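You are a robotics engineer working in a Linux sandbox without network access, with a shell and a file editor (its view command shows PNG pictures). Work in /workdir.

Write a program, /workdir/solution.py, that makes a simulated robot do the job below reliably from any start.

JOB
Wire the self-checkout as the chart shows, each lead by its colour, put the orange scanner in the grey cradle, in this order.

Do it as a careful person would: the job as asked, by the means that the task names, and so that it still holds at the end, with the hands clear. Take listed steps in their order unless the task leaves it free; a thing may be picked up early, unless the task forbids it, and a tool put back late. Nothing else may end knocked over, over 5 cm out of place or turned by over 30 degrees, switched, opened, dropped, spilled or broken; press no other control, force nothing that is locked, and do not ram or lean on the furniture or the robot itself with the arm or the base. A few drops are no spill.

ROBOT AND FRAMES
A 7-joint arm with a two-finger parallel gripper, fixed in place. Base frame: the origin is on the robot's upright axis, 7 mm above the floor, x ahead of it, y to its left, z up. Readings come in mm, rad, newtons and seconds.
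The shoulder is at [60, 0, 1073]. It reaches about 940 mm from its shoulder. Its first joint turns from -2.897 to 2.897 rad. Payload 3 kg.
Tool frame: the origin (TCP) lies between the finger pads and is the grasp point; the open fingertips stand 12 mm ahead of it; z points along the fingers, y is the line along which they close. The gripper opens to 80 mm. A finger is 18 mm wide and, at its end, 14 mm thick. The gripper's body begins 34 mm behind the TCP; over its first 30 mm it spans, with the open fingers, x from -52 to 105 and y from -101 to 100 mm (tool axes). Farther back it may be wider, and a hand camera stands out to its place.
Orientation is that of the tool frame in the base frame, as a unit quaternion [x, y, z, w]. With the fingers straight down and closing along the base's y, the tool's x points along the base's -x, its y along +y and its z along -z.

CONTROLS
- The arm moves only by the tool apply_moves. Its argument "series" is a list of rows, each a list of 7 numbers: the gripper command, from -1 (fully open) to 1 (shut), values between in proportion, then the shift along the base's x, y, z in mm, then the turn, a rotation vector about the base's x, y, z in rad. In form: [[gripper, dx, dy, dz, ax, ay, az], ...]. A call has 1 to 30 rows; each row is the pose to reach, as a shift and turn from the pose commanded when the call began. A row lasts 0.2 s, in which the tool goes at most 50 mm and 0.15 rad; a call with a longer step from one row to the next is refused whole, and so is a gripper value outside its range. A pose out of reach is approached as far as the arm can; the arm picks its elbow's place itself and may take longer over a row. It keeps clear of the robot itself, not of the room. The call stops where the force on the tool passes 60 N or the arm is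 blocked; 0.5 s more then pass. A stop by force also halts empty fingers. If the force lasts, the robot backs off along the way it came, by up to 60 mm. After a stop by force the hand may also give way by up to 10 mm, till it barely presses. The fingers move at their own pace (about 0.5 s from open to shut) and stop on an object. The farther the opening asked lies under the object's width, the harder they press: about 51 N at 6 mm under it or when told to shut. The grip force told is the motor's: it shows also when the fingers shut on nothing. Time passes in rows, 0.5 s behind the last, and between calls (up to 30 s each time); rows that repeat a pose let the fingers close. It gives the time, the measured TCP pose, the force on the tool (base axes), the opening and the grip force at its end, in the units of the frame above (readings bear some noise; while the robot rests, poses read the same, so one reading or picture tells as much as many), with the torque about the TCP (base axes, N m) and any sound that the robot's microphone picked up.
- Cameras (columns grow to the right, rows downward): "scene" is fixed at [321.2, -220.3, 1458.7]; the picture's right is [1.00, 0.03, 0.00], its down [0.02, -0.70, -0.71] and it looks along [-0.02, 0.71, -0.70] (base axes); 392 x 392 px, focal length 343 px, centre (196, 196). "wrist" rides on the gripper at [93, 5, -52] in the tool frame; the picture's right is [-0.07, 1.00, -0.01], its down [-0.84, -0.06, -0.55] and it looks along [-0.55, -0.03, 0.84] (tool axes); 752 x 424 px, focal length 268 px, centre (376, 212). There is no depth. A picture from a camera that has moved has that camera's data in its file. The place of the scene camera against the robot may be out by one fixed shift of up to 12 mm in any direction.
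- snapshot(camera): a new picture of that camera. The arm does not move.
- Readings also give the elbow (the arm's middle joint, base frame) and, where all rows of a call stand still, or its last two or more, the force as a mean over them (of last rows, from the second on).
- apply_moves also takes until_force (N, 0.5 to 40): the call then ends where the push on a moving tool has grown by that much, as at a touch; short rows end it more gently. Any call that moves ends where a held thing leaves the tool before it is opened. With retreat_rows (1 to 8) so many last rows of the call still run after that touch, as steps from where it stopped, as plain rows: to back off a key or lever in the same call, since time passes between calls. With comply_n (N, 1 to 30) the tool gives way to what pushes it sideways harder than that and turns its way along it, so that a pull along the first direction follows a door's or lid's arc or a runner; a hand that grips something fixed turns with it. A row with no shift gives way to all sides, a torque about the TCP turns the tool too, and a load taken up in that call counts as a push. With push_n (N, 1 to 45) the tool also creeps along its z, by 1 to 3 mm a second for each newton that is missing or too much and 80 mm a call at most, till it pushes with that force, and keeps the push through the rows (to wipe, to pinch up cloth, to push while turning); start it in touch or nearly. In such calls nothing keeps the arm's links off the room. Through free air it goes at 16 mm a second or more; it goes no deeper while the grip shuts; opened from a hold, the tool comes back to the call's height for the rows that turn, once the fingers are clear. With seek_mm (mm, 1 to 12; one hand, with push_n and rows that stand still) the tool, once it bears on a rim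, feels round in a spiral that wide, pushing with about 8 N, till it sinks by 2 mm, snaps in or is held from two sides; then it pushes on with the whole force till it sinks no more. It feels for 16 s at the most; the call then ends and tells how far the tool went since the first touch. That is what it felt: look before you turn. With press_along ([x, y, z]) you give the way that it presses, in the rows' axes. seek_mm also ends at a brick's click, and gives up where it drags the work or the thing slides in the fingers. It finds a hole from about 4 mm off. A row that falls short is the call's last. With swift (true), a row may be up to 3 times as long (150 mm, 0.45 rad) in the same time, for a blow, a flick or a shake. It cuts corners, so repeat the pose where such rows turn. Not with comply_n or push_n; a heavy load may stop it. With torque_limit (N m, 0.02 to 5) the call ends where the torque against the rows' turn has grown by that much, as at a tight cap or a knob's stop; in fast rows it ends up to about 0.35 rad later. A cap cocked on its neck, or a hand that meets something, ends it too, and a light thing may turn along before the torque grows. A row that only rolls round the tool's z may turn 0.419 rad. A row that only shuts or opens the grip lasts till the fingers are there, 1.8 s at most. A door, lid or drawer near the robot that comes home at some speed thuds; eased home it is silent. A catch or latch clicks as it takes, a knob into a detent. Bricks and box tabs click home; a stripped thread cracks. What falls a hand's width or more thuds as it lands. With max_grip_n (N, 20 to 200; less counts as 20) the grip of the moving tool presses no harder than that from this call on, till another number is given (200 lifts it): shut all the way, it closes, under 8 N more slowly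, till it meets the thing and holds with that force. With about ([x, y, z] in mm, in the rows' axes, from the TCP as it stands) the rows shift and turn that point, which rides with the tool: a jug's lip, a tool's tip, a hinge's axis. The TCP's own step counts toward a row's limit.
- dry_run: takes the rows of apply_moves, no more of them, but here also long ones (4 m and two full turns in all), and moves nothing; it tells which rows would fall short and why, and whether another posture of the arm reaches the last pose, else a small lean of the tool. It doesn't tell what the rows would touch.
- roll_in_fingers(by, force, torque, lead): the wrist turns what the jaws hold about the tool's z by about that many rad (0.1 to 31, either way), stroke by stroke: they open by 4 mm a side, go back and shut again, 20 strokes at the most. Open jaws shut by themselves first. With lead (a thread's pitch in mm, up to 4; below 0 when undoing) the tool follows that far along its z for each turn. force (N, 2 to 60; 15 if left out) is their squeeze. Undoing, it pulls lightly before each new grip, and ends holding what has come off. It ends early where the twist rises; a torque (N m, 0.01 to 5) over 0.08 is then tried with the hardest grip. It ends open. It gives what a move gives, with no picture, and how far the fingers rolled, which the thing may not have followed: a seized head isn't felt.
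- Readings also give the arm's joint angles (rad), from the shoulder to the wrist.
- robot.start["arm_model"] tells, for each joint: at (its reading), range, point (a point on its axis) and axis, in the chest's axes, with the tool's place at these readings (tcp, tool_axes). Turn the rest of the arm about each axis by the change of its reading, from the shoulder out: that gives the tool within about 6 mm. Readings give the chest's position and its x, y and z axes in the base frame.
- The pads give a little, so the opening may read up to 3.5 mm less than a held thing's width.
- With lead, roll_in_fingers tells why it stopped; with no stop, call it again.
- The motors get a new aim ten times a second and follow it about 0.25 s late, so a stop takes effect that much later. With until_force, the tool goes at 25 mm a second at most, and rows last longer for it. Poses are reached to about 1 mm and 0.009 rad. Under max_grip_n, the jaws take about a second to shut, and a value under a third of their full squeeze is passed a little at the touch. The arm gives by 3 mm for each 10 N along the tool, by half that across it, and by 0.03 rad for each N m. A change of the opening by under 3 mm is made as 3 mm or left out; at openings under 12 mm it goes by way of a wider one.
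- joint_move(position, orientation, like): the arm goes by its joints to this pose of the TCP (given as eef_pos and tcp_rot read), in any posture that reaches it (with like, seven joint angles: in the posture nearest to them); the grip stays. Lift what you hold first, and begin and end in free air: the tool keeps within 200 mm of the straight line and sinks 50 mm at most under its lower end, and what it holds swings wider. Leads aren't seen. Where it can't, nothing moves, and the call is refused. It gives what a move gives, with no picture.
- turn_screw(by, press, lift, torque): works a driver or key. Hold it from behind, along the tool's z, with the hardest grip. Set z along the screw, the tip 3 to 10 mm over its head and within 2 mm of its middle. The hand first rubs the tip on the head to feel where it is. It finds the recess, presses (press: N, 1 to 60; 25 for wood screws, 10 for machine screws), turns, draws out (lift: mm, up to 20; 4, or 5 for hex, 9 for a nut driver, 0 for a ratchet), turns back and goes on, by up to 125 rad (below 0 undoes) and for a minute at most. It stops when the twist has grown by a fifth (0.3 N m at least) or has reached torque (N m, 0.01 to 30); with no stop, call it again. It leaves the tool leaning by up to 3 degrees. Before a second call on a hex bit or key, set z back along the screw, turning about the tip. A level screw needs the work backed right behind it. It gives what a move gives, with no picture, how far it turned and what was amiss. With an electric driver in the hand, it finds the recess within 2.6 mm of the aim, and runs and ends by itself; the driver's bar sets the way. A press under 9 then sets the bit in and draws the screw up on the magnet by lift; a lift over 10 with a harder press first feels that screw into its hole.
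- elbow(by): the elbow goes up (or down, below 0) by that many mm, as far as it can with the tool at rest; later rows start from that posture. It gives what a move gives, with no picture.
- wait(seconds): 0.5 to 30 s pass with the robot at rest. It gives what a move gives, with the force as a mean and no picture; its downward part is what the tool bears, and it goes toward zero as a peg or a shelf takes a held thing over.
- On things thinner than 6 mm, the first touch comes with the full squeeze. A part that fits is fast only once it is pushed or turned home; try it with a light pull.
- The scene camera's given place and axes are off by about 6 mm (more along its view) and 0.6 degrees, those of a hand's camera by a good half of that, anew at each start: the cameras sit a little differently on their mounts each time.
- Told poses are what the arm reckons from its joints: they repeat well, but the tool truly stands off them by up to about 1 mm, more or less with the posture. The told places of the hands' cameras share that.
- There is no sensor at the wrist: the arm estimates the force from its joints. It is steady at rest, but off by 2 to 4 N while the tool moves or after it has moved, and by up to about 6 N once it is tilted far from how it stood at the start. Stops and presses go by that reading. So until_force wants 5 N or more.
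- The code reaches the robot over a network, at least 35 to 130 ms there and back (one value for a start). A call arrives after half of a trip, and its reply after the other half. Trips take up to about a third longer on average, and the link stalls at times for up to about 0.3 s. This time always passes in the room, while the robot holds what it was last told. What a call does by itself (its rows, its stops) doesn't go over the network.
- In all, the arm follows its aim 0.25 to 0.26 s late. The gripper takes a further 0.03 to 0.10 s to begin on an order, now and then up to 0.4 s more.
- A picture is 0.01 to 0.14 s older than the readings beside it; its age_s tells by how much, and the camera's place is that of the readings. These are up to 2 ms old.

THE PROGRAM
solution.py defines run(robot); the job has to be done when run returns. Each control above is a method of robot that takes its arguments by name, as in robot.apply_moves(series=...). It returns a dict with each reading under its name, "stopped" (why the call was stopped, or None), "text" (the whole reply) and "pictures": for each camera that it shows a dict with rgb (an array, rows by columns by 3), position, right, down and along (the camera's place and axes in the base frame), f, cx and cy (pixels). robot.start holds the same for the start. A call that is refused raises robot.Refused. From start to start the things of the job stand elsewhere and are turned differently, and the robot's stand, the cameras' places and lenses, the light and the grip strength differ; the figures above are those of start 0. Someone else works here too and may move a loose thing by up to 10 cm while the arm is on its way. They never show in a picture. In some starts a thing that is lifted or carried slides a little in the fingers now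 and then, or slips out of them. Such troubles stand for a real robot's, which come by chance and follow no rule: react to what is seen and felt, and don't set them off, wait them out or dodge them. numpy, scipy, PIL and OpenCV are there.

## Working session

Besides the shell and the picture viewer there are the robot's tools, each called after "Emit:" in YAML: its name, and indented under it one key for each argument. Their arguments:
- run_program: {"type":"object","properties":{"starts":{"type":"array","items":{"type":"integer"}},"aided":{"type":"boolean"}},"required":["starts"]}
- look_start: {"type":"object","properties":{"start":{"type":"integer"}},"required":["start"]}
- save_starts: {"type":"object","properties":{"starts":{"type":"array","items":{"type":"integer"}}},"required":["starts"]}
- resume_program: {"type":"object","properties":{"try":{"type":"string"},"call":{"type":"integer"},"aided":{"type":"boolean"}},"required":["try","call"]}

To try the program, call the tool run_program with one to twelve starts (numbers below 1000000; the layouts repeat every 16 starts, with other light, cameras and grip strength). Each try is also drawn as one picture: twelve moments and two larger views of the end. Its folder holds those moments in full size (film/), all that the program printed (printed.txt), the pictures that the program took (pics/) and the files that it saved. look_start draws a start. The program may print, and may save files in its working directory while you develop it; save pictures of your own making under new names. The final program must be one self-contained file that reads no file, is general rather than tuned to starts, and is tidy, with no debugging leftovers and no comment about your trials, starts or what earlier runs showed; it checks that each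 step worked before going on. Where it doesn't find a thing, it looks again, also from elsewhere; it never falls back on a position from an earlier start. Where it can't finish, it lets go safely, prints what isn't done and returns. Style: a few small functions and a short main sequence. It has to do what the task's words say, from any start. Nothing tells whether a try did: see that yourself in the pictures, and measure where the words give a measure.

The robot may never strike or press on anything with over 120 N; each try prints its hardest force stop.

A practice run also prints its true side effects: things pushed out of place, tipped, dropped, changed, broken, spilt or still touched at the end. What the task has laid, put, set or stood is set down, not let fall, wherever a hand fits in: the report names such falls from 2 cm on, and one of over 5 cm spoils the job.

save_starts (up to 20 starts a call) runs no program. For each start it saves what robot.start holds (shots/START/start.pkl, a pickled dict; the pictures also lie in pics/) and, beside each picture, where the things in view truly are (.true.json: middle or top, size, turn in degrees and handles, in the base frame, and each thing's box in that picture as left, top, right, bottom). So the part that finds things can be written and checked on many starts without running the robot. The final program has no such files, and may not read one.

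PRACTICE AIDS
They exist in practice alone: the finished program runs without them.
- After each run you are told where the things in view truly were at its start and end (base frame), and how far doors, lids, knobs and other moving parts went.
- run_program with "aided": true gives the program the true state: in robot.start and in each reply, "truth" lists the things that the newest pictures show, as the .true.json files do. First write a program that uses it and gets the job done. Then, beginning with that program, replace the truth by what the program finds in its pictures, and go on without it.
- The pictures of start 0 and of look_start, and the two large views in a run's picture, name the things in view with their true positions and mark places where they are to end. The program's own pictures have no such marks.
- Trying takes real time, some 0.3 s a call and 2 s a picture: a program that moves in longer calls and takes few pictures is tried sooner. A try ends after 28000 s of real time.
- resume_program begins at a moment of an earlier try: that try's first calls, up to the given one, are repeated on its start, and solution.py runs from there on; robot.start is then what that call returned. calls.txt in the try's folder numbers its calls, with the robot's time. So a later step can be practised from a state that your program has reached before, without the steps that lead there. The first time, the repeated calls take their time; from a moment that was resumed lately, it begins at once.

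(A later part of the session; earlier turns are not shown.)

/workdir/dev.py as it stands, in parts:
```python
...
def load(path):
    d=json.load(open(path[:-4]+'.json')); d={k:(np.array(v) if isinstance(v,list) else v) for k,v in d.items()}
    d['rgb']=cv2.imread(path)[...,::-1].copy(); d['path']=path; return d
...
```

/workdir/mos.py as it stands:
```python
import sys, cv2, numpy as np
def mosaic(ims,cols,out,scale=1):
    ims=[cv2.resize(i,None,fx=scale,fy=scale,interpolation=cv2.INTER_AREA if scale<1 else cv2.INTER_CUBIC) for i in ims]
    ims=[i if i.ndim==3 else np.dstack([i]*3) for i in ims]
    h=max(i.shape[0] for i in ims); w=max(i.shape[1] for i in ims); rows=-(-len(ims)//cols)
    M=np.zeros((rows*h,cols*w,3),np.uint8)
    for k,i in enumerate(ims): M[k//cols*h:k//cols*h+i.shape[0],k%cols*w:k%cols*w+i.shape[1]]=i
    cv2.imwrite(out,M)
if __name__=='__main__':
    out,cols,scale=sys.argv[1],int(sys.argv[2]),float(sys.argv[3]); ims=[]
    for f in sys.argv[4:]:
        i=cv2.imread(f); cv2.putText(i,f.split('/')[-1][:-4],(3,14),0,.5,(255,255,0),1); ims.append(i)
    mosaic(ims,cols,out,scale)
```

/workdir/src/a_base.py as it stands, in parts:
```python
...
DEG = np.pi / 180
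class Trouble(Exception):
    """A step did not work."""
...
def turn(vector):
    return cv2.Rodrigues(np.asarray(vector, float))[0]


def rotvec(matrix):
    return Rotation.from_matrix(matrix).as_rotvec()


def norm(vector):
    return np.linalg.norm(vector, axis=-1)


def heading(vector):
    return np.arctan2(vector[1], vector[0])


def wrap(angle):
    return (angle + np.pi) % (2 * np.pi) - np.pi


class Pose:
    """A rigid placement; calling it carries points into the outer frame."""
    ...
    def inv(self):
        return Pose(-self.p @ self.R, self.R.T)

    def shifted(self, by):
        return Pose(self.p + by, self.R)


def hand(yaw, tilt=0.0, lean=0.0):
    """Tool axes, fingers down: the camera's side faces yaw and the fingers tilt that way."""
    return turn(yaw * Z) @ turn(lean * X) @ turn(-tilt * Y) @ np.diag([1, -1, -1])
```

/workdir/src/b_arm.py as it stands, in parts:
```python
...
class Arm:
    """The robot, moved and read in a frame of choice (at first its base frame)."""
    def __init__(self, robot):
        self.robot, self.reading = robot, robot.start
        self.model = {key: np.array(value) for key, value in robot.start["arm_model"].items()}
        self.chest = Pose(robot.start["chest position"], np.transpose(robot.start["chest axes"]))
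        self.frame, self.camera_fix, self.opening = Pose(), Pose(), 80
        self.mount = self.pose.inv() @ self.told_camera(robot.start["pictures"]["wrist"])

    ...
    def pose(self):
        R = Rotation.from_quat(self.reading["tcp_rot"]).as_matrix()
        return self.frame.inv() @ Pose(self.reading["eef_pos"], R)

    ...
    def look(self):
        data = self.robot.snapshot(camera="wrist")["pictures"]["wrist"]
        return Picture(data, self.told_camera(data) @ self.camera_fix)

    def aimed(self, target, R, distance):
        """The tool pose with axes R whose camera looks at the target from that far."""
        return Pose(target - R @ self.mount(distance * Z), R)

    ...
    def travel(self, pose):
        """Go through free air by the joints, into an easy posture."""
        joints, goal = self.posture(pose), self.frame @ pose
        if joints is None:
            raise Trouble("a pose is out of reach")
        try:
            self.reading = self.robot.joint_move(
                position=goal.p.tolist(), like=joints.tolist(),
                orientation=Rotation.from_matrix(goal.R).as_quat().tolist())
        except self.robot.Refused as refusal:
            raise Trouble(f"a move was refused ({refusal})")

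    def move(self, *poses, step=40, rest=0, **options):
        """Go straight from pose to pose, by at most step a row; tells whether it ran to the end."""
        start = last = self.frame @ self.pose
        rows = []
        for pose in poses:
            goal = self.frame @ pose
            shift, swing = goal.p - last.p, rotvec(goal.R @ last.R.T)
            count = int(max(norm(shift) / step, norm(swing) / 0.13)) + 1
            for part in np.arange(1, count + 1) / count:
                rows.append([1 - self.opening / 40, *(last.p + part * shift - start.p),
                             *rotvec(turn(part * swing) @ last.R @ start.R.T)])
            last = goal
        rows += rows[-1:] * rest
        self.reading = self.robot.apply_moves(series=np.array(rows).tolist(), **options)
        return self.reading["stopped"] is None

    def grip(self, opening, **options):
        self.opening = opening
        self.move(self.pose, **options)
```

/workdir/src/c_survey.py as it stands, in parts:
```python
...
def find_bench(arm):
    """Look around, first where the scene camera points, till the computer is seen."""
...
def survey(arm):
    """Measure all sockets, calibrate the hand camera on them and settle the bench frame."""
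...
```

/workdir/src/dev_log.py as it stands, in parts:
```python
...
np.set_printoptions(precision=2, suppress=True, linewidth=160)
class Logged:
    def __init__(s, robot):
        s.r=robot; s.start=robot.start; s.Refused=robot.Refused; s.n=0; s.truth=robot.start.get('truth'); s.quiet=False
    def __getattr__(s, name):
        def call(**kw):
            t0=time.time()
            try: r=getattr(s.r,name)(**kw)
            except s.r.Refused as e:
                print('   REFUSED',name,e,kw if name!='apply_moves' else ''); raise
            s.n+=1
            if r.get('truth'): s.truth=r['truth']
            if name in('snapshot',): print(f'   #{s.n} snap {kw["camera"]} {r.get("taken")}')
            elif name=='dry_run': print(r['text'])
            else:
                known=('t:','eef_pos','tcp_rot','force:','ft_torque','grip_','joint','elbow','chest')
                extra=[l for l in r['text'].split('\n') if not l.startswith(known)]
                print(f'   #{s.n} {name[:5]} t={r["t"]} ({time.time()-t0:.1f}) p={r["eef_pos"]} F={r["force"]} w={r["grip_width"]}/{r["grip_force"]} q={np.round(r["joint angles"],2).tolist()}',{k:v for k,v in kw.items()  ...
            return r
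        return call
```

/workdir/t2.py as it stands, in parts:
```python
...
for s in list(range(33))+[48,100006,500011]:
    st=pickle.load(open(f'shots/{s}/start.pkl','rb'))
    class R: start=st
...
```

View /workdir/v/a.png

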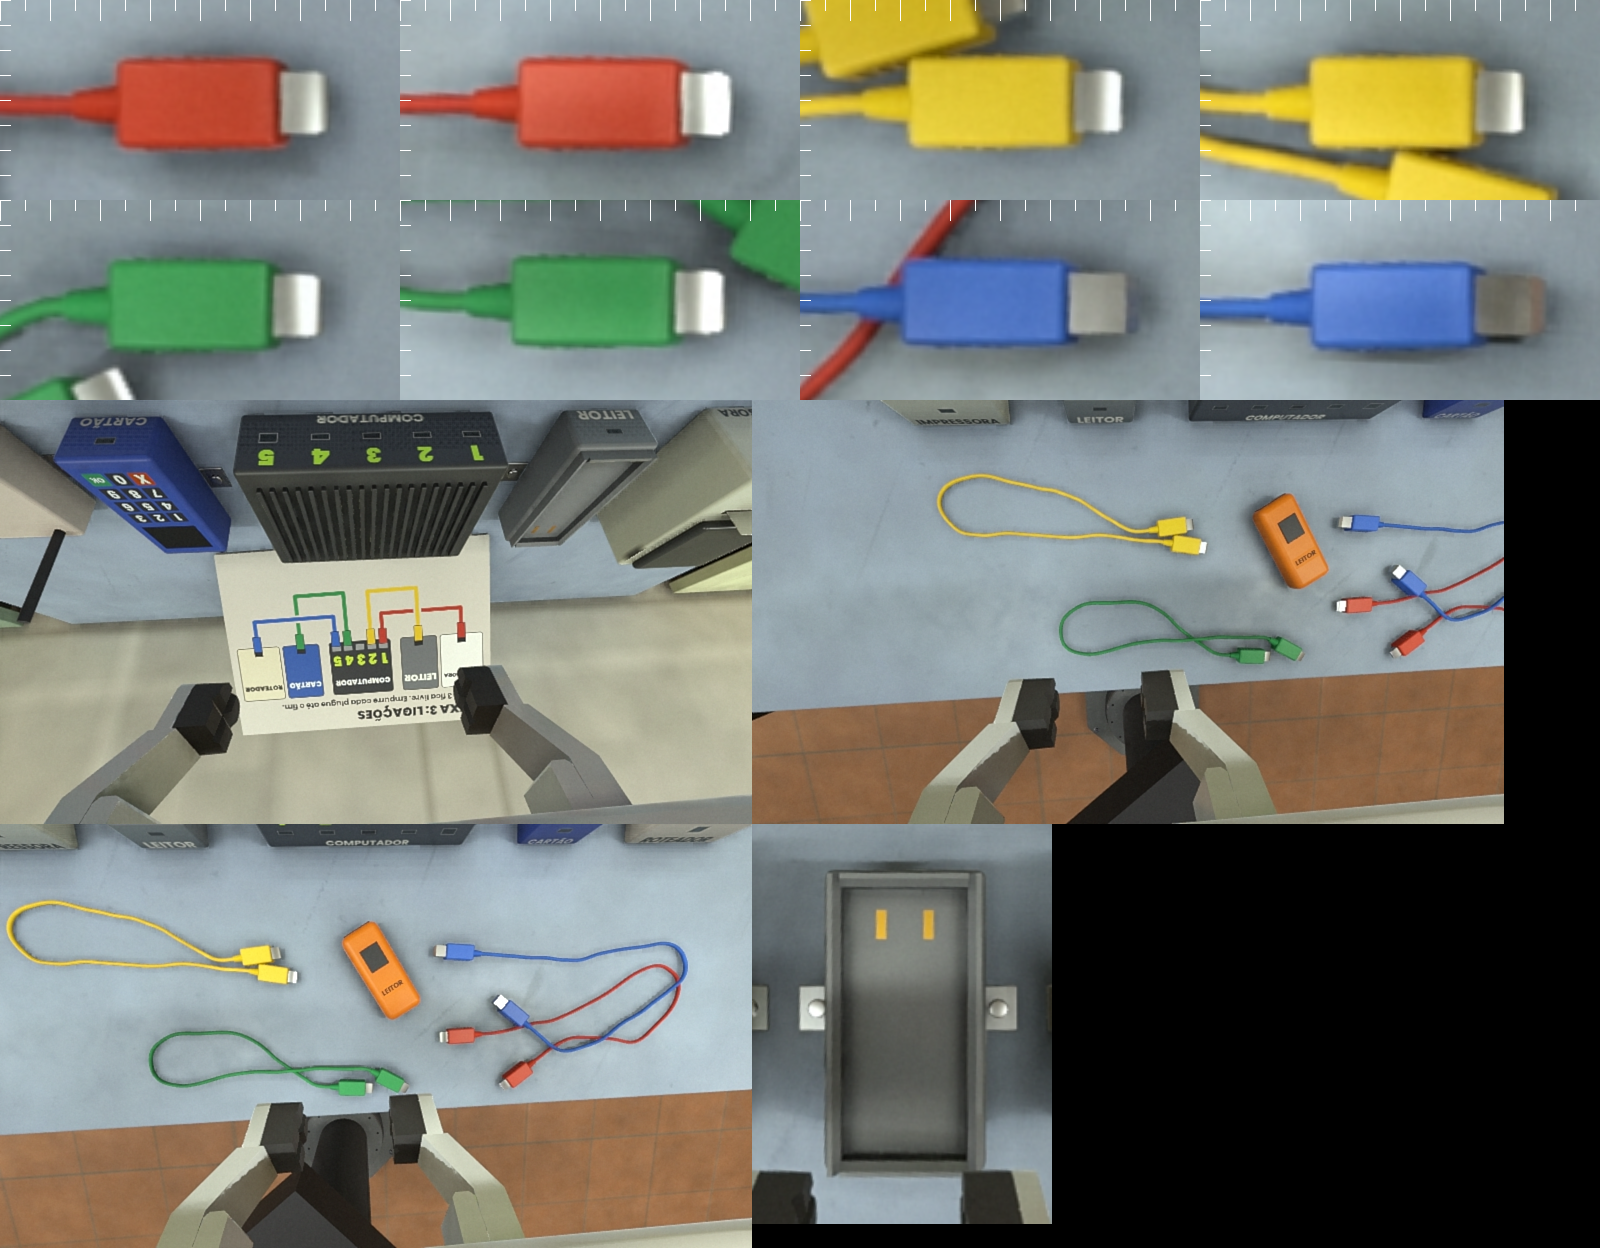

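```bash
cd /workdir; python3 - <<'EOF'
import re
s=open('src/b_arm.py').read()
s=s.replace('''        self.mount = self.pose''','''        self.aim = self.pose
        self.mount = self.pose''')
s=s.replace('''            raise Trouble(f"a move was refused ({refusal})")
''','''            raise Trouble(f"a move was refused ({refusal})")
        if not self.arrived(goal):
            raise Trouble("the arm was stopped on its way")

    def arrived(self, goal):
        """Note which pose is now commanded: the goal, unless the tool ended elsewhere."""
        now = self.frame @ self.pose
        there = not self.reading["stopped"] and norm(now.p - goal.p) < 2 and norm(rotvec(now.R @ goal.R.T)) < 0.02
        self.aim = goal if there else now
        return there
''')
s=s.replace("start = last = self.frame @ self.pose","start = last = self.aim")
s=s.replace('''        return self.reading["stopped"] is None
''','''        return self.arrived(last)
''')
s=s.replace("self.move(self.pose, **options)","self.move(self.frame.inv() @ self.aim, **options)")
open('src/b_arm.py','w').write(s)
s=open('src/dev_log.py').read()
s=s.replace("class Logged","""import builtins
_log=open('log.txt','w',buffering=1)
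def print(*a,**k): builtins.print(*a,file=_log,**k)
class Logged""")
s=s.replace('''p={r["eef_pos"]} F={r["force"]}''','''p={np.round(s.arm.frame.inv()(r["eef_pos"]),1).tolist()} F={np.round(r["force"]@s.arm.frame.R,1).tolist()}''').replace(''' q={np.round(r["joint angles"],2).tolist()}''','')
s=s.replace("'elbow','chest')","'elbow','chest','mean force')")
open('src/dev_log.py','w').write(s)
EOF
cat > src/x2.py <<'EOF'
def run(robot):
    robot=Logged(robot); arm=robot.arm=Arm(robot)
    find_bench(arm); S=survey(arm); print('FRAME',arm.frame.p,heading(arm.frame.R[:,0])/DEG,'FIX',arm.camera_fix.p,rotvec(arm.camera_fix.R)/DEG); print(S.T)
    pickle.dump((arm.frame.p,arm.frame.R,arm.camera_fix.p,arm.camera_fix.R,S,arm.mount.p,arm.mount.R,robot.start['truth']),open('cal.pkl','wb'))
    def plugs(col):
        robot.snapshot(camera='scene')
        out=[(arm.frame.inv()(t['centre']),wrap((t['yaw']+90)*DEG-heading(arm.frame.R[:,0])),t['tilt'],t['foot_top_z']) for t in robot.truth if t['name']==col+' plug']
        print(col,[(c,round(y/DEG),t,z) for c,y,t,z in out]); return out
    for col,k in (('blue',8),('blue',6),('yellow',1),('yellow',3),('red',2),('red',0),('green',5),('green',7)):
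        print('=====',col,k)
        arm.grip(30)
        arm.travel(arm.aimed([0,-180,0],hand(90*DEG,25*DEG),330)); arm.look()
        L=[p for p in plugs(col) if p[0][2]<20]
        if not L: continue
        c,y,_,_=max(L,key=lambda p:p[0][1]); d=turn(y*Z)@X
        tilt=(32 if k==0 else 18)*DEG; low=12*np.cos(tilt)+9*np.sin(tilt)
        tip,h,off=(13,7,-1.5) if col=='blue' else (9,6,.5)
        body=Pose(c*[1,1,0]+off*d+h*Z,turn(y*Z))
        g=Pose(body.p*[1,1,0]-2*d+(low+1)*Z,hand(y,tilt))
        arm.travel(g.shifted(90*Z)); arm.look()
        arm.move(g.shifted(16*Z)); arm.look()
        arm.move(g.shifted(-4*Z),step=1.5,until_force=6); print('touch',arm.pose.p[2]-low)
        arm.move(g)
        arm.grip(0); arm.look(); held=arm.pose.inv()@body
        arm.move(g.shifted(110*Z)); arm.look()
        at=lambda gap:Pose(S[k]-(16+gap)*Y,turn(90*DEG*Z))@held.inv()
        arm.travel(at(70).shifted(80*Z)); robot.snapshot(camera='scene')
        arm.move(at(85).shifted(10*Z)); arm.look()
        arm.move(at(40),at(tip+3)); arm.look(); print('err',arm.pose.p-at(tip+3).p)
        arm.move(at(tip+3),push_n=25,seek_mm=4,press_along=(arm.frame.R@Y).tolist(),rest=3); arm.aim=arm.frame@arm.pose
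        print('SEAT',arm.pose.p-at(0).p); arm.look(); plugs(col)
        arm.move(arm.pose.shifted(-2*Y)); print('SEAT',arm.pose.p-at(0).p)
        arm.grip(24); arm.move(arm.pose.shifted(-60*arm.pose.R[:,2])); arm.look(); 
        arm.move(arm.pose.shifted(50*Z-50*Y)); arm.look(); plugs(col)
    arm.travel(arm.aimed([0,-180,0],hand(90*DEG,25*DEG),330)); arm.look()
EOF
cat src/a_base.py src/b_arm.py src/c_survey.py src/dev_log.py src/x2.py > solution.py
```

```text
(no output)
```

Emit:
run_program:
  starts: [15]
  aided: true

```text
start 15: the program ran to its end; ended at 317 s after 266 calls; force stops 7, the hardest at 79 N; side effects: none; picture: runs/006_start15/film.png
truly, at the start (base frame, mm): red lead middle [441.0, 289.0, 752.0]; red plug middle [285.0, 354.0, 756.0], turned 54.0 degrees; red plug middle [348.0, 382.0, 756.0], turned 75.0 degrees; yellow lead middle [205.0, 643.0, 752.0]; yellow plug middle [244.0, 465.0, 756.0], turned -168.0 degrees; yellow plug middle [308.0, 579.0, 756.0], turned -173.0 degrees; green lead middle [66.0, 602.0, 752.0]; green plug middle [89.0, 489.0, 756.0], turned -89.0 degrees; green plug middle [182.0, 480.0, 756.0], turned -153.0 degrees; blue lead middle [617.0, 288.0, 752.0]; blue plug middle [466.0, 383.0, 757.0], turned 62.0 degrees; blue plug middle [560.0, 391.0, 757.0], turned 77.0 degrees; orange scanner middle [408.0, 536.0, 763.0], turned 45.0 degrees; grey cradle top [326.0, 726.0, 796.0], turned -41.0 degrees
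truly, at the end (base frame, mm): red lead middle [261.0, 628.0, 775.0]; red plug middle [163.0, 759.0, 780.0], turned -41.0 degrees; red plug middle [362.0, 585.0, 780.0], turned -43.0 degrees; yellow lead middle [206.0, 643.0, 752.0]; yellow plug middle [244.0, 464.0, 756.0], turned -167.0 degrees; yellow plug middle [308.0, 579.0, 756.0], turned -173.0 degrees; green lead middle [281.0, 330.0, 675.0]; green plug middle [250.0, 296.0, 448.0], turned -136.0 degrees; green plug middle [429.0, 468.0, 759.0], turned 20.0 degrees; blue lead middle [597.0, 298.0, 752.0]; blue plug middle [458.0, 415.0, 757.0], turned 53.0 degrees; blue plug middle [562.0, 409.0, 757.0], turned 67.0 degrees; orange scanner middle [404.0, 530.0, 763.0], turned 45.0 degrees; grey cradle top [326.0, 726.0, 796.0], turned -41.0 degrees
```

```bash
cd /workdir; sed -n '/FRAME/,$p' runs/*_start15/log.txt | grep -v snap | head -60 | cut -c1-330
```

```text
FRAME [434.67 544.86 748.83] -40.92906170697491 FIX [-0.82  4.01 -1.31] [-0.29 -0.25  0.01]
[[-344.79 -199.76  -79.95  -39.96    0.01   39.99   79.9   199.86  344.58]
 [  -0.07    0.06    0.05   -0.01   -0.07   -0.      0.04    0.09   -0.09]
 [  29.92   29.83   29.91   30.02   30.09   30.     29.99   30.     30.3 ]]
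===== blue 8
   #25 apply t=27.0 (0.8) p=[102.8, -52.7, 128.8] F=[1.3, 0.3, 2.3] w=30.4/0.1 {} 1
   #26 joint t=31.5 (2.4) p=[13.1, -203.3, 247.5] F=[0.1, 1.6, 0.3] w=30.4/0.0 {} 0
blue [(array([ 129.71, -101.76,    8.17]), -167, 90, [750.0, 764.0]), (array([195.49, -34.13,   8.17]), -152, 90, [750.0, 764.0])]
   #29 joint t=37.1 (2.9) p=[198.7, -32.8, 105.2] F=[1.7, 1.7, 1.6] w=30.4/0.1 {} 0
   #31 apply t=38.4 (0.6) p=[198.2, -33.0, 42.6] F=[1.0, 0.7, 1.7] w=30.2/0.1 {} 2 stops so far: 1, the hardest at 60 N stopped in row 2: the force on the tool passed its limit at 60 N (the readings are from after the stop); the commanded pose is now the measured one
   #33 apply t=39.7 (0.7) p=[198.1, -33.0, 42.4] F=[1.4, 1.5, -0.5] w=30.2/0.1 {'until_force': 6} 21 stops so far: 1, the hardest at 60 N stopped in row 3: the force on the tool changed by as much as was asked; the commanded pose now lies on the row's line, as far along as the tool got
touch 28.172697890915238
   #34 apply t=41.1 (0.8) p=[197.9, -29.3, 43.9] F=[-0.0, -1.2, 5.6] w=27.3/0.1 {} 1 stops so far: 2, the hardest at 72 N stopped in row 1: the force on the tool passed its limit at 72 N (the readings are from after the stop); the commanded pose is now the measured one
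   #35 apply t=42.0 (0.6) p=[197.8, -31.2, 43.0] F=[1.3, 0.2, 1.0] w=0.0/25.7 {} 1 stops so far: 2, the hardest at 72 N
   #37 apply t=43.3 (0.7) p=[198.1, -32.4, 125.8] F=[0.1, -0.0, -0.1] w=0.0/25.0 {} 3 stops so far: 2, the hardest at 72 N
   #39 joint t=49.8 (3.4) p=[346.0, -87.7, 146.5] F=[-0.8, 0.8, 1.6] w=0.0/25.2 {} 0 stops so far: 2, the hardest at 72 N
   #41 apply t=50.8 (0.6) p=[345.7, -102.5, 76.7] F=[0.0, 0.4, 1.4] w=0.0/24.7 {} 2 stops so far: 2, the hardest at 72 N
   #43 apply t=52.1 (0.7) p=[346.2, -34.2, 66.4] F=[-0.8, -0.4, -0.7] w=0.0/25.3 {} 3 stops so far: 2, the hardest at 72 N
err [ 0.1  -0.19  0.1 ]
   #45 apply t=64.7 (7.3) p=[345.9, 46.0, 65.8] F=[2.3, -0.0, 0.4] w=0.0/25.6 {'push_n': 25, 'seek_mm': 4} 4 stops so far: 2, the hardest at 72 N
SEAT [-0.14 64.08 -0.5 ]
blue [(array([ 129.71, -101.76,    8.17]), -167, 90, [750.0, 764.0]), (array([195.49, -34.13,   8.17]), -152, 90, [750.0, 764.0])]
   #48 apply t=65.6 (0.5) p=[346.4, 43.7, 66.0] F=[0.0, 0.1, -0.2] w=0.0/25.5 {} 1 stops so far: 2, the hardest at 72 N
SEAT [ 0.33 61.7  -0.3 ]
   #49 apply t=66.6 (0.6) p=[346.4, 43.8, 66.0] F=[-0.1, 0.2, -0.3] w=23.9/0.0 {} 1 stops so far: 2, the hardest at 72 N
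   #50 apply t=67.7 (0.6) p=[344.4, 25.7, 123.8] F=[0.1, 2.2, 0.3] w=23.9/0.0 {} 2 stops so far: 2, the hardest at 72 N
   #52 apply t=68.7 (0.6) p=[344.1, -24.9, 174.1] F=[0.2, 1.3, -0.1] w=23.9/0.2 {} 2 stops so far: 2, the hardest at 72 N
blue [(array([ 129.71, -101.76,    8.17]), -167, 90, [750.0, 764.0]), (array([195.49, -34.13,   8.17]), -152, 90, [750.0, 764.0])]
===== blue 6
   #55 apply t=69.6 (0.4) p=[344.4, -24.9, 174.0] F=[-0.3, 1.2, 0.8] w=30.0/0.1 {} 1 stops so far: 2, the hardest at 72 N
   #56 joint t=72.0 (1.3) p=[12.7, -203.3, 247.0] F=[1.0, 3.0, -0.2] w=30.0/0.1 {} 0 stops so far: 2, the hardest at 72 N
blue [(array([ 129.71, -101.76,    8.17]), -167, 90, [750.0, 764.0]), (array([195.49, -34.13,   8.17]), -152, 90, [750.0, 764.0])]
   #59 joint t=77.7 (2.9) p=[198.4, -32.8, 104.9] F=[-0.3, 2.6, 1.6] w=30.0/0.0 {} 0 stops so far: 2, the hardest at 72 N
   #61 apply t=79.0 (0.6) p=[198.8, -32.6, 42.2] F=[0.9, 2.1, -2.0] w=26.9/0.0 {} 2 stops so far: 3, the hardest at 72 N stopped in row 2: the force on the tool passed its limit at 60 N (the readings are from after the stop); the commanded pose is now the measured one
   #63 apply t=79.9 (0.5) p=[199.2, -33.0, 42.5] F=[1.1, -0.1, 0.5] w=29.4/0.0 {'until_force': 6} 21 stops so far: 3, the hardest at 72 N stopped in row 1: the force on the tool changed by as much as was asked; the commanded pose now lies on the row's line, as far along as the tool got
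touch 28.272697890915147
   #64 apply t=81.1 (0.7) p=[199.1, -30.1, 42.3] F=[2.3, -0.9, 6.0] w=26.5/0.1 {} 1 stops so far: 4, the hardest at 72 N stopped in row 1: the force on the tool passed its limit at 67 N (the readings are from after the stop); the commanded pose is now the measured one
   #65 apply t=82.1 (0.5) p=[198.6, -31.4, 40.9] F=[1.4, 1.4, 0.4] w=0.0/25.9 {} 1 stops so far: 4, the hardest at 72 N
   #67 apply t=83.3 (0.6) p=[199.1, -32.2, 126.2] F=[-0.4, 0.7, -0.3] w=0.0/25.6 {} 3 stops so far: 4, the hardest at 72 N
   #69 joint t=89.2 (3.0) p=[80.9, -88.4, 143.9] F=[0.7, 1.8, 0.2] w=0.0/25.7 {} 0 stops so far: 4, the hardest at 72 N
   #71 apply t=90.2 (0.6) p=[81.0, -103.4, 74.4] F=[-1.7, 0.3, 0.1] w=0.0/25.9 {} 2 stops so far: 4, the hardest at 72 N
   #73 apply t=91.5 (0.7) p=[81.3, -34.4, 64.3] F=[0.3, 0.5, -1.0] w=0.0/25.7 {} 3 stops so far: 4, the hardest at 72 N
err [0.51 0.09 0.41]
   #75 apply t=107.5 (9.3) p=[78.0, -7.1, 78.3] F=[-0.0, 1.4, 0.6] w=0.0/25.8 {'push_n': 25, 'seek_mm': 4} 4 the tool went since the first touch: [0.8, 4.8, 14.0] stops so far: 4, the hardest at 72 N
SEAT [-2.79 11.4  14.41]
blue [(array([ 129.71, -101.76,    8.17]), -167, 90, [750.0, 764.0]), (array([195.49, -34.13,   8.17]), -152, 90, [750.0, 764.0])]
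   #78 apply t=108.4 (0.5) p=[78.0, -9.0, 78.4] F=[-1.7, 1.7, 0.7] w=0.0/25.7 {} 1 stops so far: 4, the hardest at 72 N
SEAT [-2.86  9.49 14.51]
   #79 apply t=109.4 (0.5) p=[78.0, -9.0, 78.0] F=[-2.6, 1.8, 0.2] w=23.9/0.1 {} 1 stops so far: 4, the hardest at 72 N
   #80 apply t=111.1 (0.9) p=[74.5, -26.9, 134.6] F=[-0.8, 2.2, 0.4] w=23.9/0.1 {} 2 stops so far: 4, the hardest at 72 N
   #82 apply t=112.2 (0.7) p=[73.6, -76.8, 184.2] F=[0.2, 0.2, -0.6] w=23.9/0.0 {} 2 stops so far: 4, the hardest at 72 N
blue [(array([ 129.71, -101.76,    8.17]), -167, 90, [750.0, 764.0]), (array([195.49, -34.13,   8.17]), -152, 90, [750.0, 764.0])]
===== yellow 1
   #85 apply t=113.3 (0.5) p=[73.7, -76.7, 184.1] F=[0.0, 0.3, -0.8] w=30.0/0.0 {} 1 stops so far: 4, the hardest at 72 N
   #86 joint t=114.9 (0.9) p=[12.3, -203.0, 246.6] F=[0.5, 1.6, -0.8] w=30.0/0.0 {} 0 stops so far: 4, the hardest at 72 N
yellow [(array([ -91.74, -185.24,    7.17]), -37, 90, [750.0, 762.0]), (array([-118.07,  -57.18,    7.17]), -42, 90, [750.0, 762.0])]
   #89 joint t=119.8 (2.5) p=[-119.4, -56.5, 105.1] F=[-0.4, 0.5, 0.9] w=30.0/0.1 {} 0 stops so far: 4, the hardest at 72 N
   #91 apply t=120.9 (0.6) p=[-120.5, -55.1, 35.5] F=[-2.3, 0.7, 9.9] w=30.0/0.1 {} 2 stops so far: 4, the hardest at 72 N
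   #93 apply t=122.0 (0.6) p=[-120.1, -55.4, 35.2] F=[-1.5, 0.3, 2.7] w=30.0/0.1 {'until_force': 6} 17 stops so far: 4, the hardest at 72 N stopped in row 3: the force on the tool changed by as much as was asked; the commanded pose now lies on the row's line, as far along as the tool got
touch 20.972697890915192
```

```bash
cd /workdir; cat > lg <<'EOF'
#!/bin/bash
grep -v snap | sed -E 's/stops so far: [0-9]+, the hardest at [0-9]+ N//; s/; the commanded pose.*//; s/ \([0-9.]+\) / /; s/ \{\} / /; s/, / /g; s/the force on the tool//; s/\(the readings.*//'
EOF
chmod +x lg; sed -n '/== red 2/,$p' runs/006_start15/log.txt | ./lg | grep -E "=====|^red|^green|touch|SEAT|seek|err|stopped|sound|w=1[0-9].*" | cut -c1-200 | awk 'NR<=36 || !/^   #/ || /seek/'
```

```text
===== red 2
red [(array([  11.96 -242.24    7.17]) -175 90 [750.0 762.0]) (array([  41.21 -179.82    7.17]) -154 90 [750.0 762.0])]
   #153 apply t=200.3 p=[42.6 -179.0 15.1] F=[1.0 0.9 1.3] w=30.0/0.0 {'until_force': 6} 14  stopped in row 14:  changed by as much as was asked
touch 0.8726978909151679
   #155 apply t=202.0 p=[42.5 -179.3 15.1] F=[1.2 0.9 1.3] w=17.0/37.2 1 
   #157 apply t=203.3 p=[42.4 -179.6 124.9] F=[1.1 2.0 -1.9] w=17.0/37.0 3 
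   #159 joint t=208.7 p=[-80.1 -88.0 119.0] F=[-0.1 1.3 -0.8] w=17.2/37.2 0 
   #161 apply t=209.8 p=[-80.8 -102.8 49.3] F=[-1.1 1.4 0.6] w=17.2/37.0 2 
   #163 apply t=211.0 p=[-80.0 -29.5 40.6] F=[-3.1 -0.3 5.2] w=17.2/37.3 3 
err [-0.02  0.33  1.59]
   #165 apply t=214.7 p=[-80.7 -17.7 40.6] F=[-0.1 -3.4 3.9] w=17.2/36.6 {'push_n': 25 'seek_mm': 4} 4 the tool went since the first touch: [6.4 8.7 0.2]  stopped in row 4: it sank and bears again or 
SEAT [-0.67  0.08  1.59]
red [(array([   9.79 -242.8     7.17]) -144 90 [750.0 762.0]) (array([-81.2  -17.27  33.17]) 88 85 [773.0 790.0])]
   #168 apply t=215.6 p=[-80.7 -17.7 40.5] F=[-0.8 2.0 1.4] w=17.2/37.2 1 
SEAT [-0.67  0.08  1.49]
red [(array([   9.79 -242.8     7.17]) -144 90 [750.0 762.0]) (array([-81.2  -17.27  32.17]) 88 87 [773.0 788.0])]
===== red 0
red [(array([   9.79 -242.8     7.17]) -144 90 [750.0 762.0]) (array([-81.2  -17.27  32.17]) 88 87 [773.0 788.0])]
   #183 apply t=231.7 p=[11.4 -241.6 15.7] F=[0.6 1.3 0.7] w=30.2/0.0 {'until_force': 6} 14  stopped in row 14:  changed by as much as was asked
touch 0.7206785038556021
   #185 apply t=233.5 p=[10.5 -242.4 15.8] F=[1.3 2.2 -0.8] w=17.2/36.8 1 
   #187 apply t=234.8 p=[10.8 -242.2 126.0] F=[0.9 1.0 0.6] w=17.2/37.1 3 
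   #189 joint t=238.8 p=[-345.0 -87.0 119.6] F=[-0.7 1.0 0.9] w=17.2/36.5 0 
   #191 apply t=240.0 p=[-345.0 -102.3 49.9] F=[-2.8 -0.1 0.2] w=17.2/36.8 2 
   #193 apply t=241.4 p=[-344.9 -29.7 39.8] F=[-0.7 -0.7 -1.1] w=17.2/37.4 3 
err [-0.02 -0.31  0.08]
SEAT [-0.12  0.31  0.18]
red [(array([-345.54  -16.18   31.17]) 90 89 [773.0 786.0]) (array([-81.2  -17.27  31.17]) 88 88 [773.0 787.0])]
   #198 apply t=246.0 p=[-345.0 -17.1 39.9] F=[-1.9 4.6 -2.0] w=17.2/36.7 1 
SEAT [-0.12  0.31  0.18]
red [(array([-345.54  -16.18   31.17]) 90 89 [773.0 786.0])]
===== green 5
green [(array([-224.57 -268.65    7.17]) 42 90 [750.0 762.0]) (array([-148.41 -214.53    7.17]) -22 90 [750.0 762.0])]
   #213 apply t=261.0 p=[-150.0 -214.4 14.8] F=[-1.2 0.4 2.9] w=30.2/0.4 {'until_force': 6} 14  stopped in row 14:  changed by as much as was asked
touch 0.5726978909152134
   #215 apply t=262.7 p=[-149.1 -213.7 15.1] F=[-2.2 0.7 1.9] w=17.2/37.3 1 
err [  0.67 -31.59  -1.6 ]
   #225 apply t=271.7 p=[40.4 -61.0 37.0] F=[0.3 -3.6 5.2] w=17.2/36.8 {'push_n': 25 'seek_mm': 4} 4 the tool went since the first touch: [0.2 -0.2 -0.1]  stopped in row 2:  passed its limit at 74 N 
SEAT [  0.89 -43.53  -2.1 ]
green [(array([ -11.35 -300.84 -296.83]) -6 21 [424.0 479.0]) (array([ 39.87 -59.21  29.17]) 90 90 [772.0 784.0])]
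SEAT [  1.   -45.95  -2.  ]
green [(array([ -49.74 -322.21 -292.83]) -8 22 [429.0 484.0]) (array([ 46.07 -61.78  10.17]) -143 90 [750.0 768.0])]
===== green 7
green [(array([  -6.02 -285.63 -298.83]) -7 23 [423.0 478.0]) (array([ 46.07 -61.78  10.17]) 173 90 [750.0 768.0])]
touch 21.172697890915238
err [ 0.47  0.04 -0.  ]
   #255 apply t=310.9 p=[206.4 49.3 63.5] F=[-1.5 -1.0 0.2] w=0.0/28.6 {'push_n': 25 'seek_mm': 4} 4 the tool went since the first touch: [34.7 39.8 3.7] 
SEAT [ 0.3  68.37  4.5 ]
green [(array([  23.51 -308.99 -300.83]) -5 17 [421.0 476.0]) (array([ 46.07 -61.78  10.17]) 151 90 [750.0 768.0])]
SEAT [ 0.05 66.83  5.1 ]
green [(array([  23.51 -308.99 -300.83]) -5 17 [421.0 476.0]) (array([ 46.07 -61.78  10.17]) 151 90 [750.0 768.0])]
```

View /workdir/runs/006_start15/film.png

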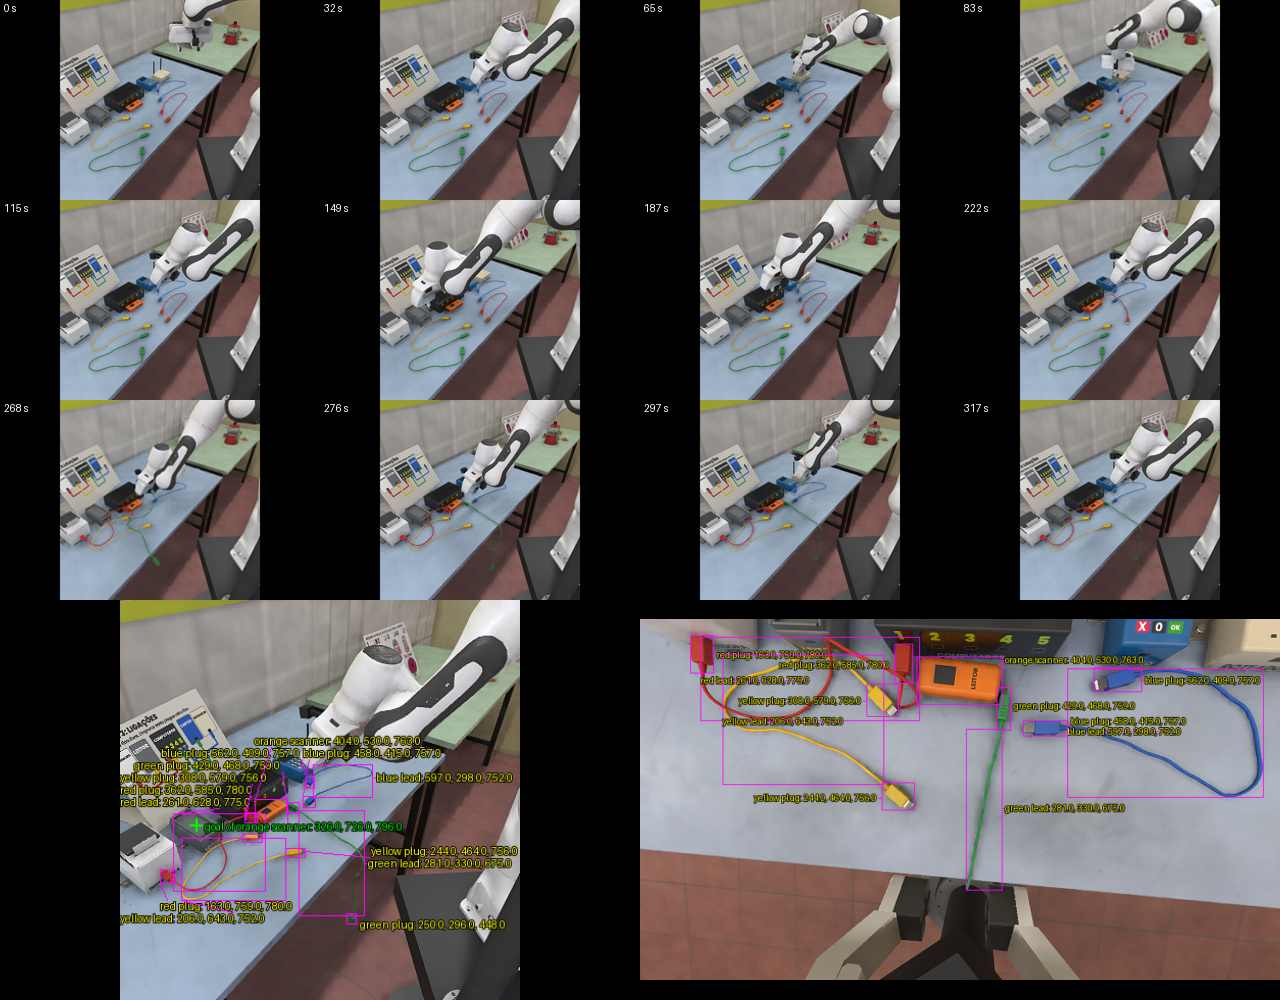

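```bash
cd /workdir; grep -E "#(165|195) " runs/006_start15/log.txt | cut -c100-; P=runs/006_start15/pics; L=($(ls $P/*wrist.png | sort -V | tail -41)); python3 mos.py v/a.png 3 .7 ${L[3]} ${L[5]} ${L[6]} ${L[7]} ${L[10]} ${L[16]} ${L[17]} ${L[18]} ${L[20]} 
```

```text
seek_mm': 4} 4 the tool went since the first touch: [6.4, 8.7, 0.2] stops so far: 5, the hardest at 79 N stopped in row 4: it sank and bears again, or is held from two sides; the commanded pose is now the measured one
 'seek_mm': 4} 4 the tool went since the first touch: [3.0, 3.6, 0.0] heard: snap stops so far: 5, the hardest at 79 N stopped in row 4: it sank and bears again, or is held from two sides; the commanded pose is now the measured one
```

View /workdir/v/a.png

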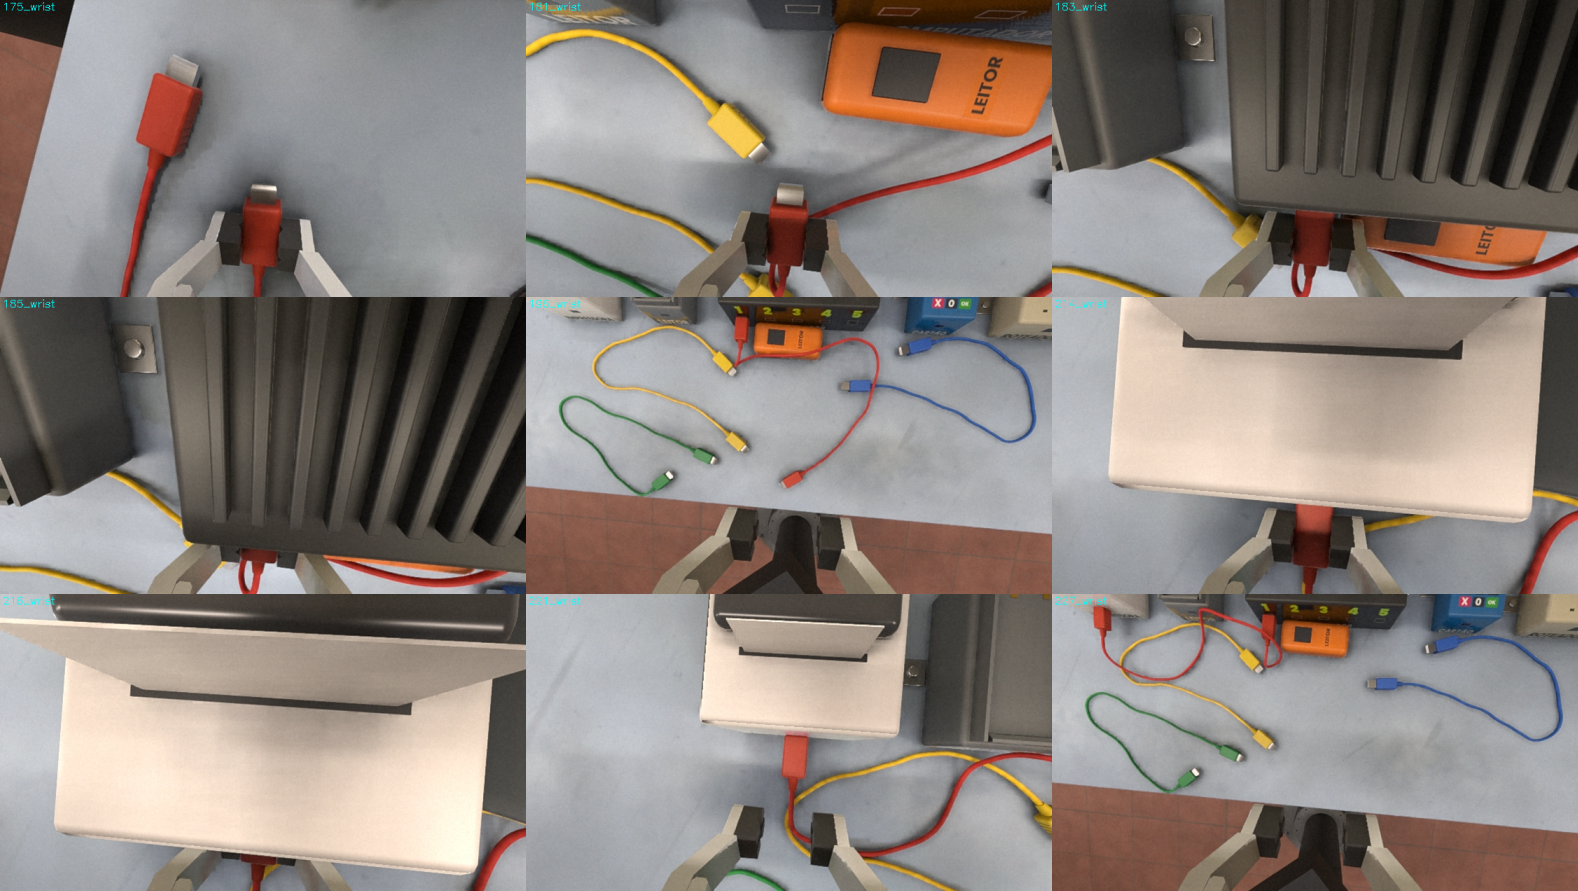

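```bash
cd /workdir; grep -o "#[0-9]* .\{12\}\|heard: [a-z, ]*" runs/006_start15/log.txt | grep -B1 heard | tr '\n' ' '; sed -n '/== green 5/,$p' runs/006_start15/log.txt | ./lg | sed -n 7,15p | cut -c1-150;  P=runs/006_start15/pics; L=($(ls $P/*.png | sort -V | awk -F/ '{n=$4+0; if(n>=236 && n<=252) print}')); echo ${L[@]}; python3 mos.py v/a.png 3 .7 ${L[@]:0:6} 
```

```text
#195 apply t=245. heard: snap stops so far    #213 apply t=261.0 p=[-150.0 -214.4 14.8] F=[-1.2 0.4 2.9] w=30.2/0.4 {'until_force': 6} 14  stopped in row 14:  changed by as much as was asked
touch 0.5726978909152134
   #214 apply t=261.7 p=[-149.1 -213.7 15.1] F=[-2.2 0.3 2.0] w=30.2/0.1 1 
   #215 apply t=262.7 p=[-149.1 -213.7 15.1] F=[-2.2 0.7 1.9] w=17.2/37.3 1 
   #217 apply t=263.9 p=[-149.7 -214.6 125.6] F=[-0.4 2.0 -0.6] w=17.2/37.0 3 
   #219 joint t=268.1 p=[39.8 -87.3 118.9] F=[-0.2 0.1 -0.3] w=17.2/37.5 0 
   #221 apply t=269.1 p=[39.5 -102.1 49.1] F=[0.9 1.6 2.9] w=17.2/37.0 2 
   #223 apply t=270.4 p=[40.2 -61.1 37.5] F=[0.5 -0.6 1.1] w=17.2/37.2 3  stopped in row 3:  passed its limit at 60 N 
err [  0.67 -31.59  -1.6 ]
runs/006_start15/pics/236_wrist.png runs/006_start15/pics/238_wrist.png runs/006_start15/pics/241_scene.png runs/006_start15/pics/243_wrist.png runs/006_start15/pics/245_wrist.png runs/006_start15/pics/247_wrist.png runs/006_start15/pics/248_scene.png runs/006_start15/pics/252_wrist.png
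```

View /workdir/v/a.png

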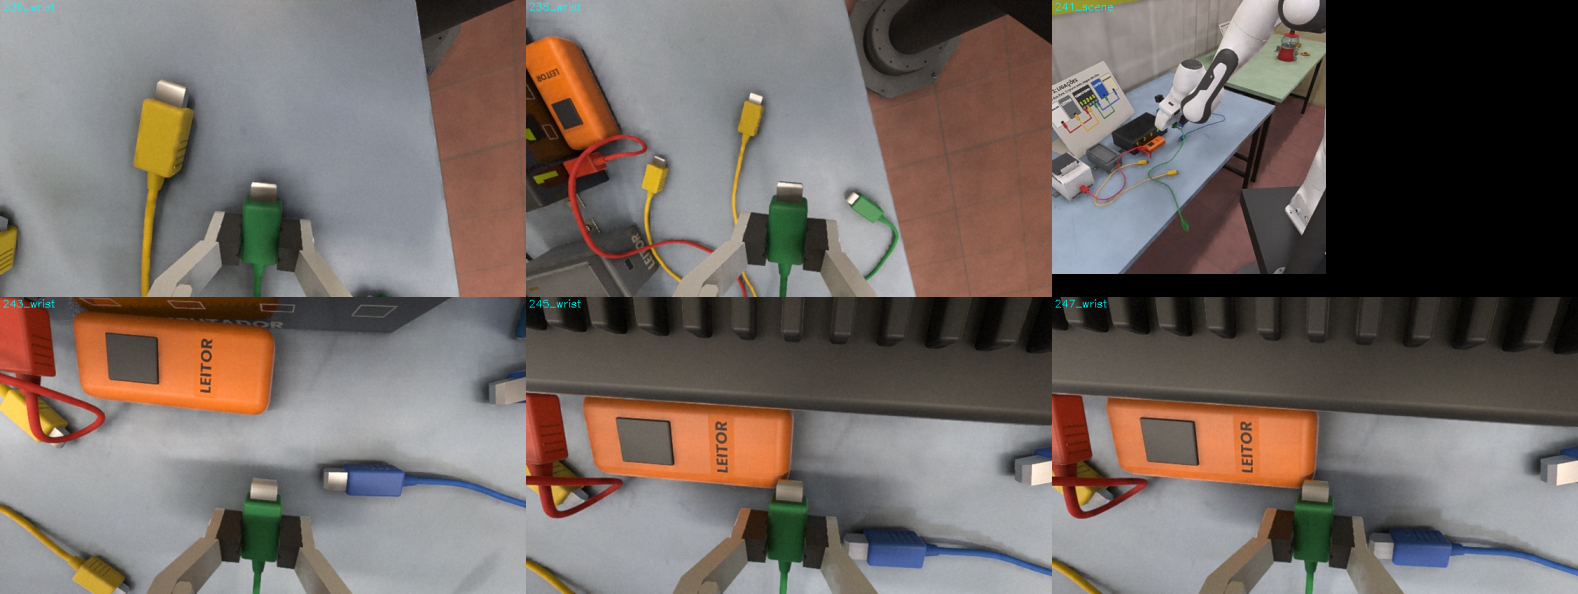

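```bash
cd /workdir; cat > t4.py <<'EOF'
import pickle,json,numpy as np,cv2,dev
import matplotlib; matplotlib.use('Agg'); import matplotlib.pyplot as plt
fig,ax=plt.subplots(1,2,figsize=(15,7))
for s in list(range(33))+[48,100006,500011]:
    st=pickle.load(open(f'shots/{s}/start.pkl','rb')); im=st['pictures']['wrist']['rgb']; f=cv2.GaussianBlur(im.astype(np.float32),(0,0),1)
    L=np.log(f+12); ab=np.dstack([L[...,0]-L[...,1],L[...,2]-L[...,1]])
    T=json.load(open(f'shots/{s}/pics/000_wrist.true.json'))['things']
    tb=np.median(np.vstack([ab[t['box'][1]:t['box'][3],t['box'][0]:t['box'][2]].reshape(-1,2) for t in T if 'lead' in t['name'] and 'box' in t]),0)
    ax[0].plot(*tb,'k+')
    for t in T:
        if ('plug' in t['name'] or 'scanner' in t['name']) and 'box' in t:
            l,u,r,b=t['box']; c=ab[(u+b)//2,(l+r)//2] if (u+b)//2<424 and (l+r)//2<752 else None
            if c is None: continue
            col={'yellow':'y'}.get(t['name'].split()[0],t['name'].split()[0])
            ax[0].plot(*c,'.',color=col); ax[1].plot(*(c-tb),'.',color=col)
for a in ax: a.grid(); a.set_aspect('equal')
plt.tight_layout(); plt.savefig('v/a.png',dpi=70)
EOF
python3 t4.py 2>&1 | tail -3
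```

```text
    import matplotlib; matplotlib.use('Agg'); import matplotlib.pyplot as plt
    ^^^^^^^^^^^^^^^^^
ModuleNotFoundError: No module named 'matplotlib'
```

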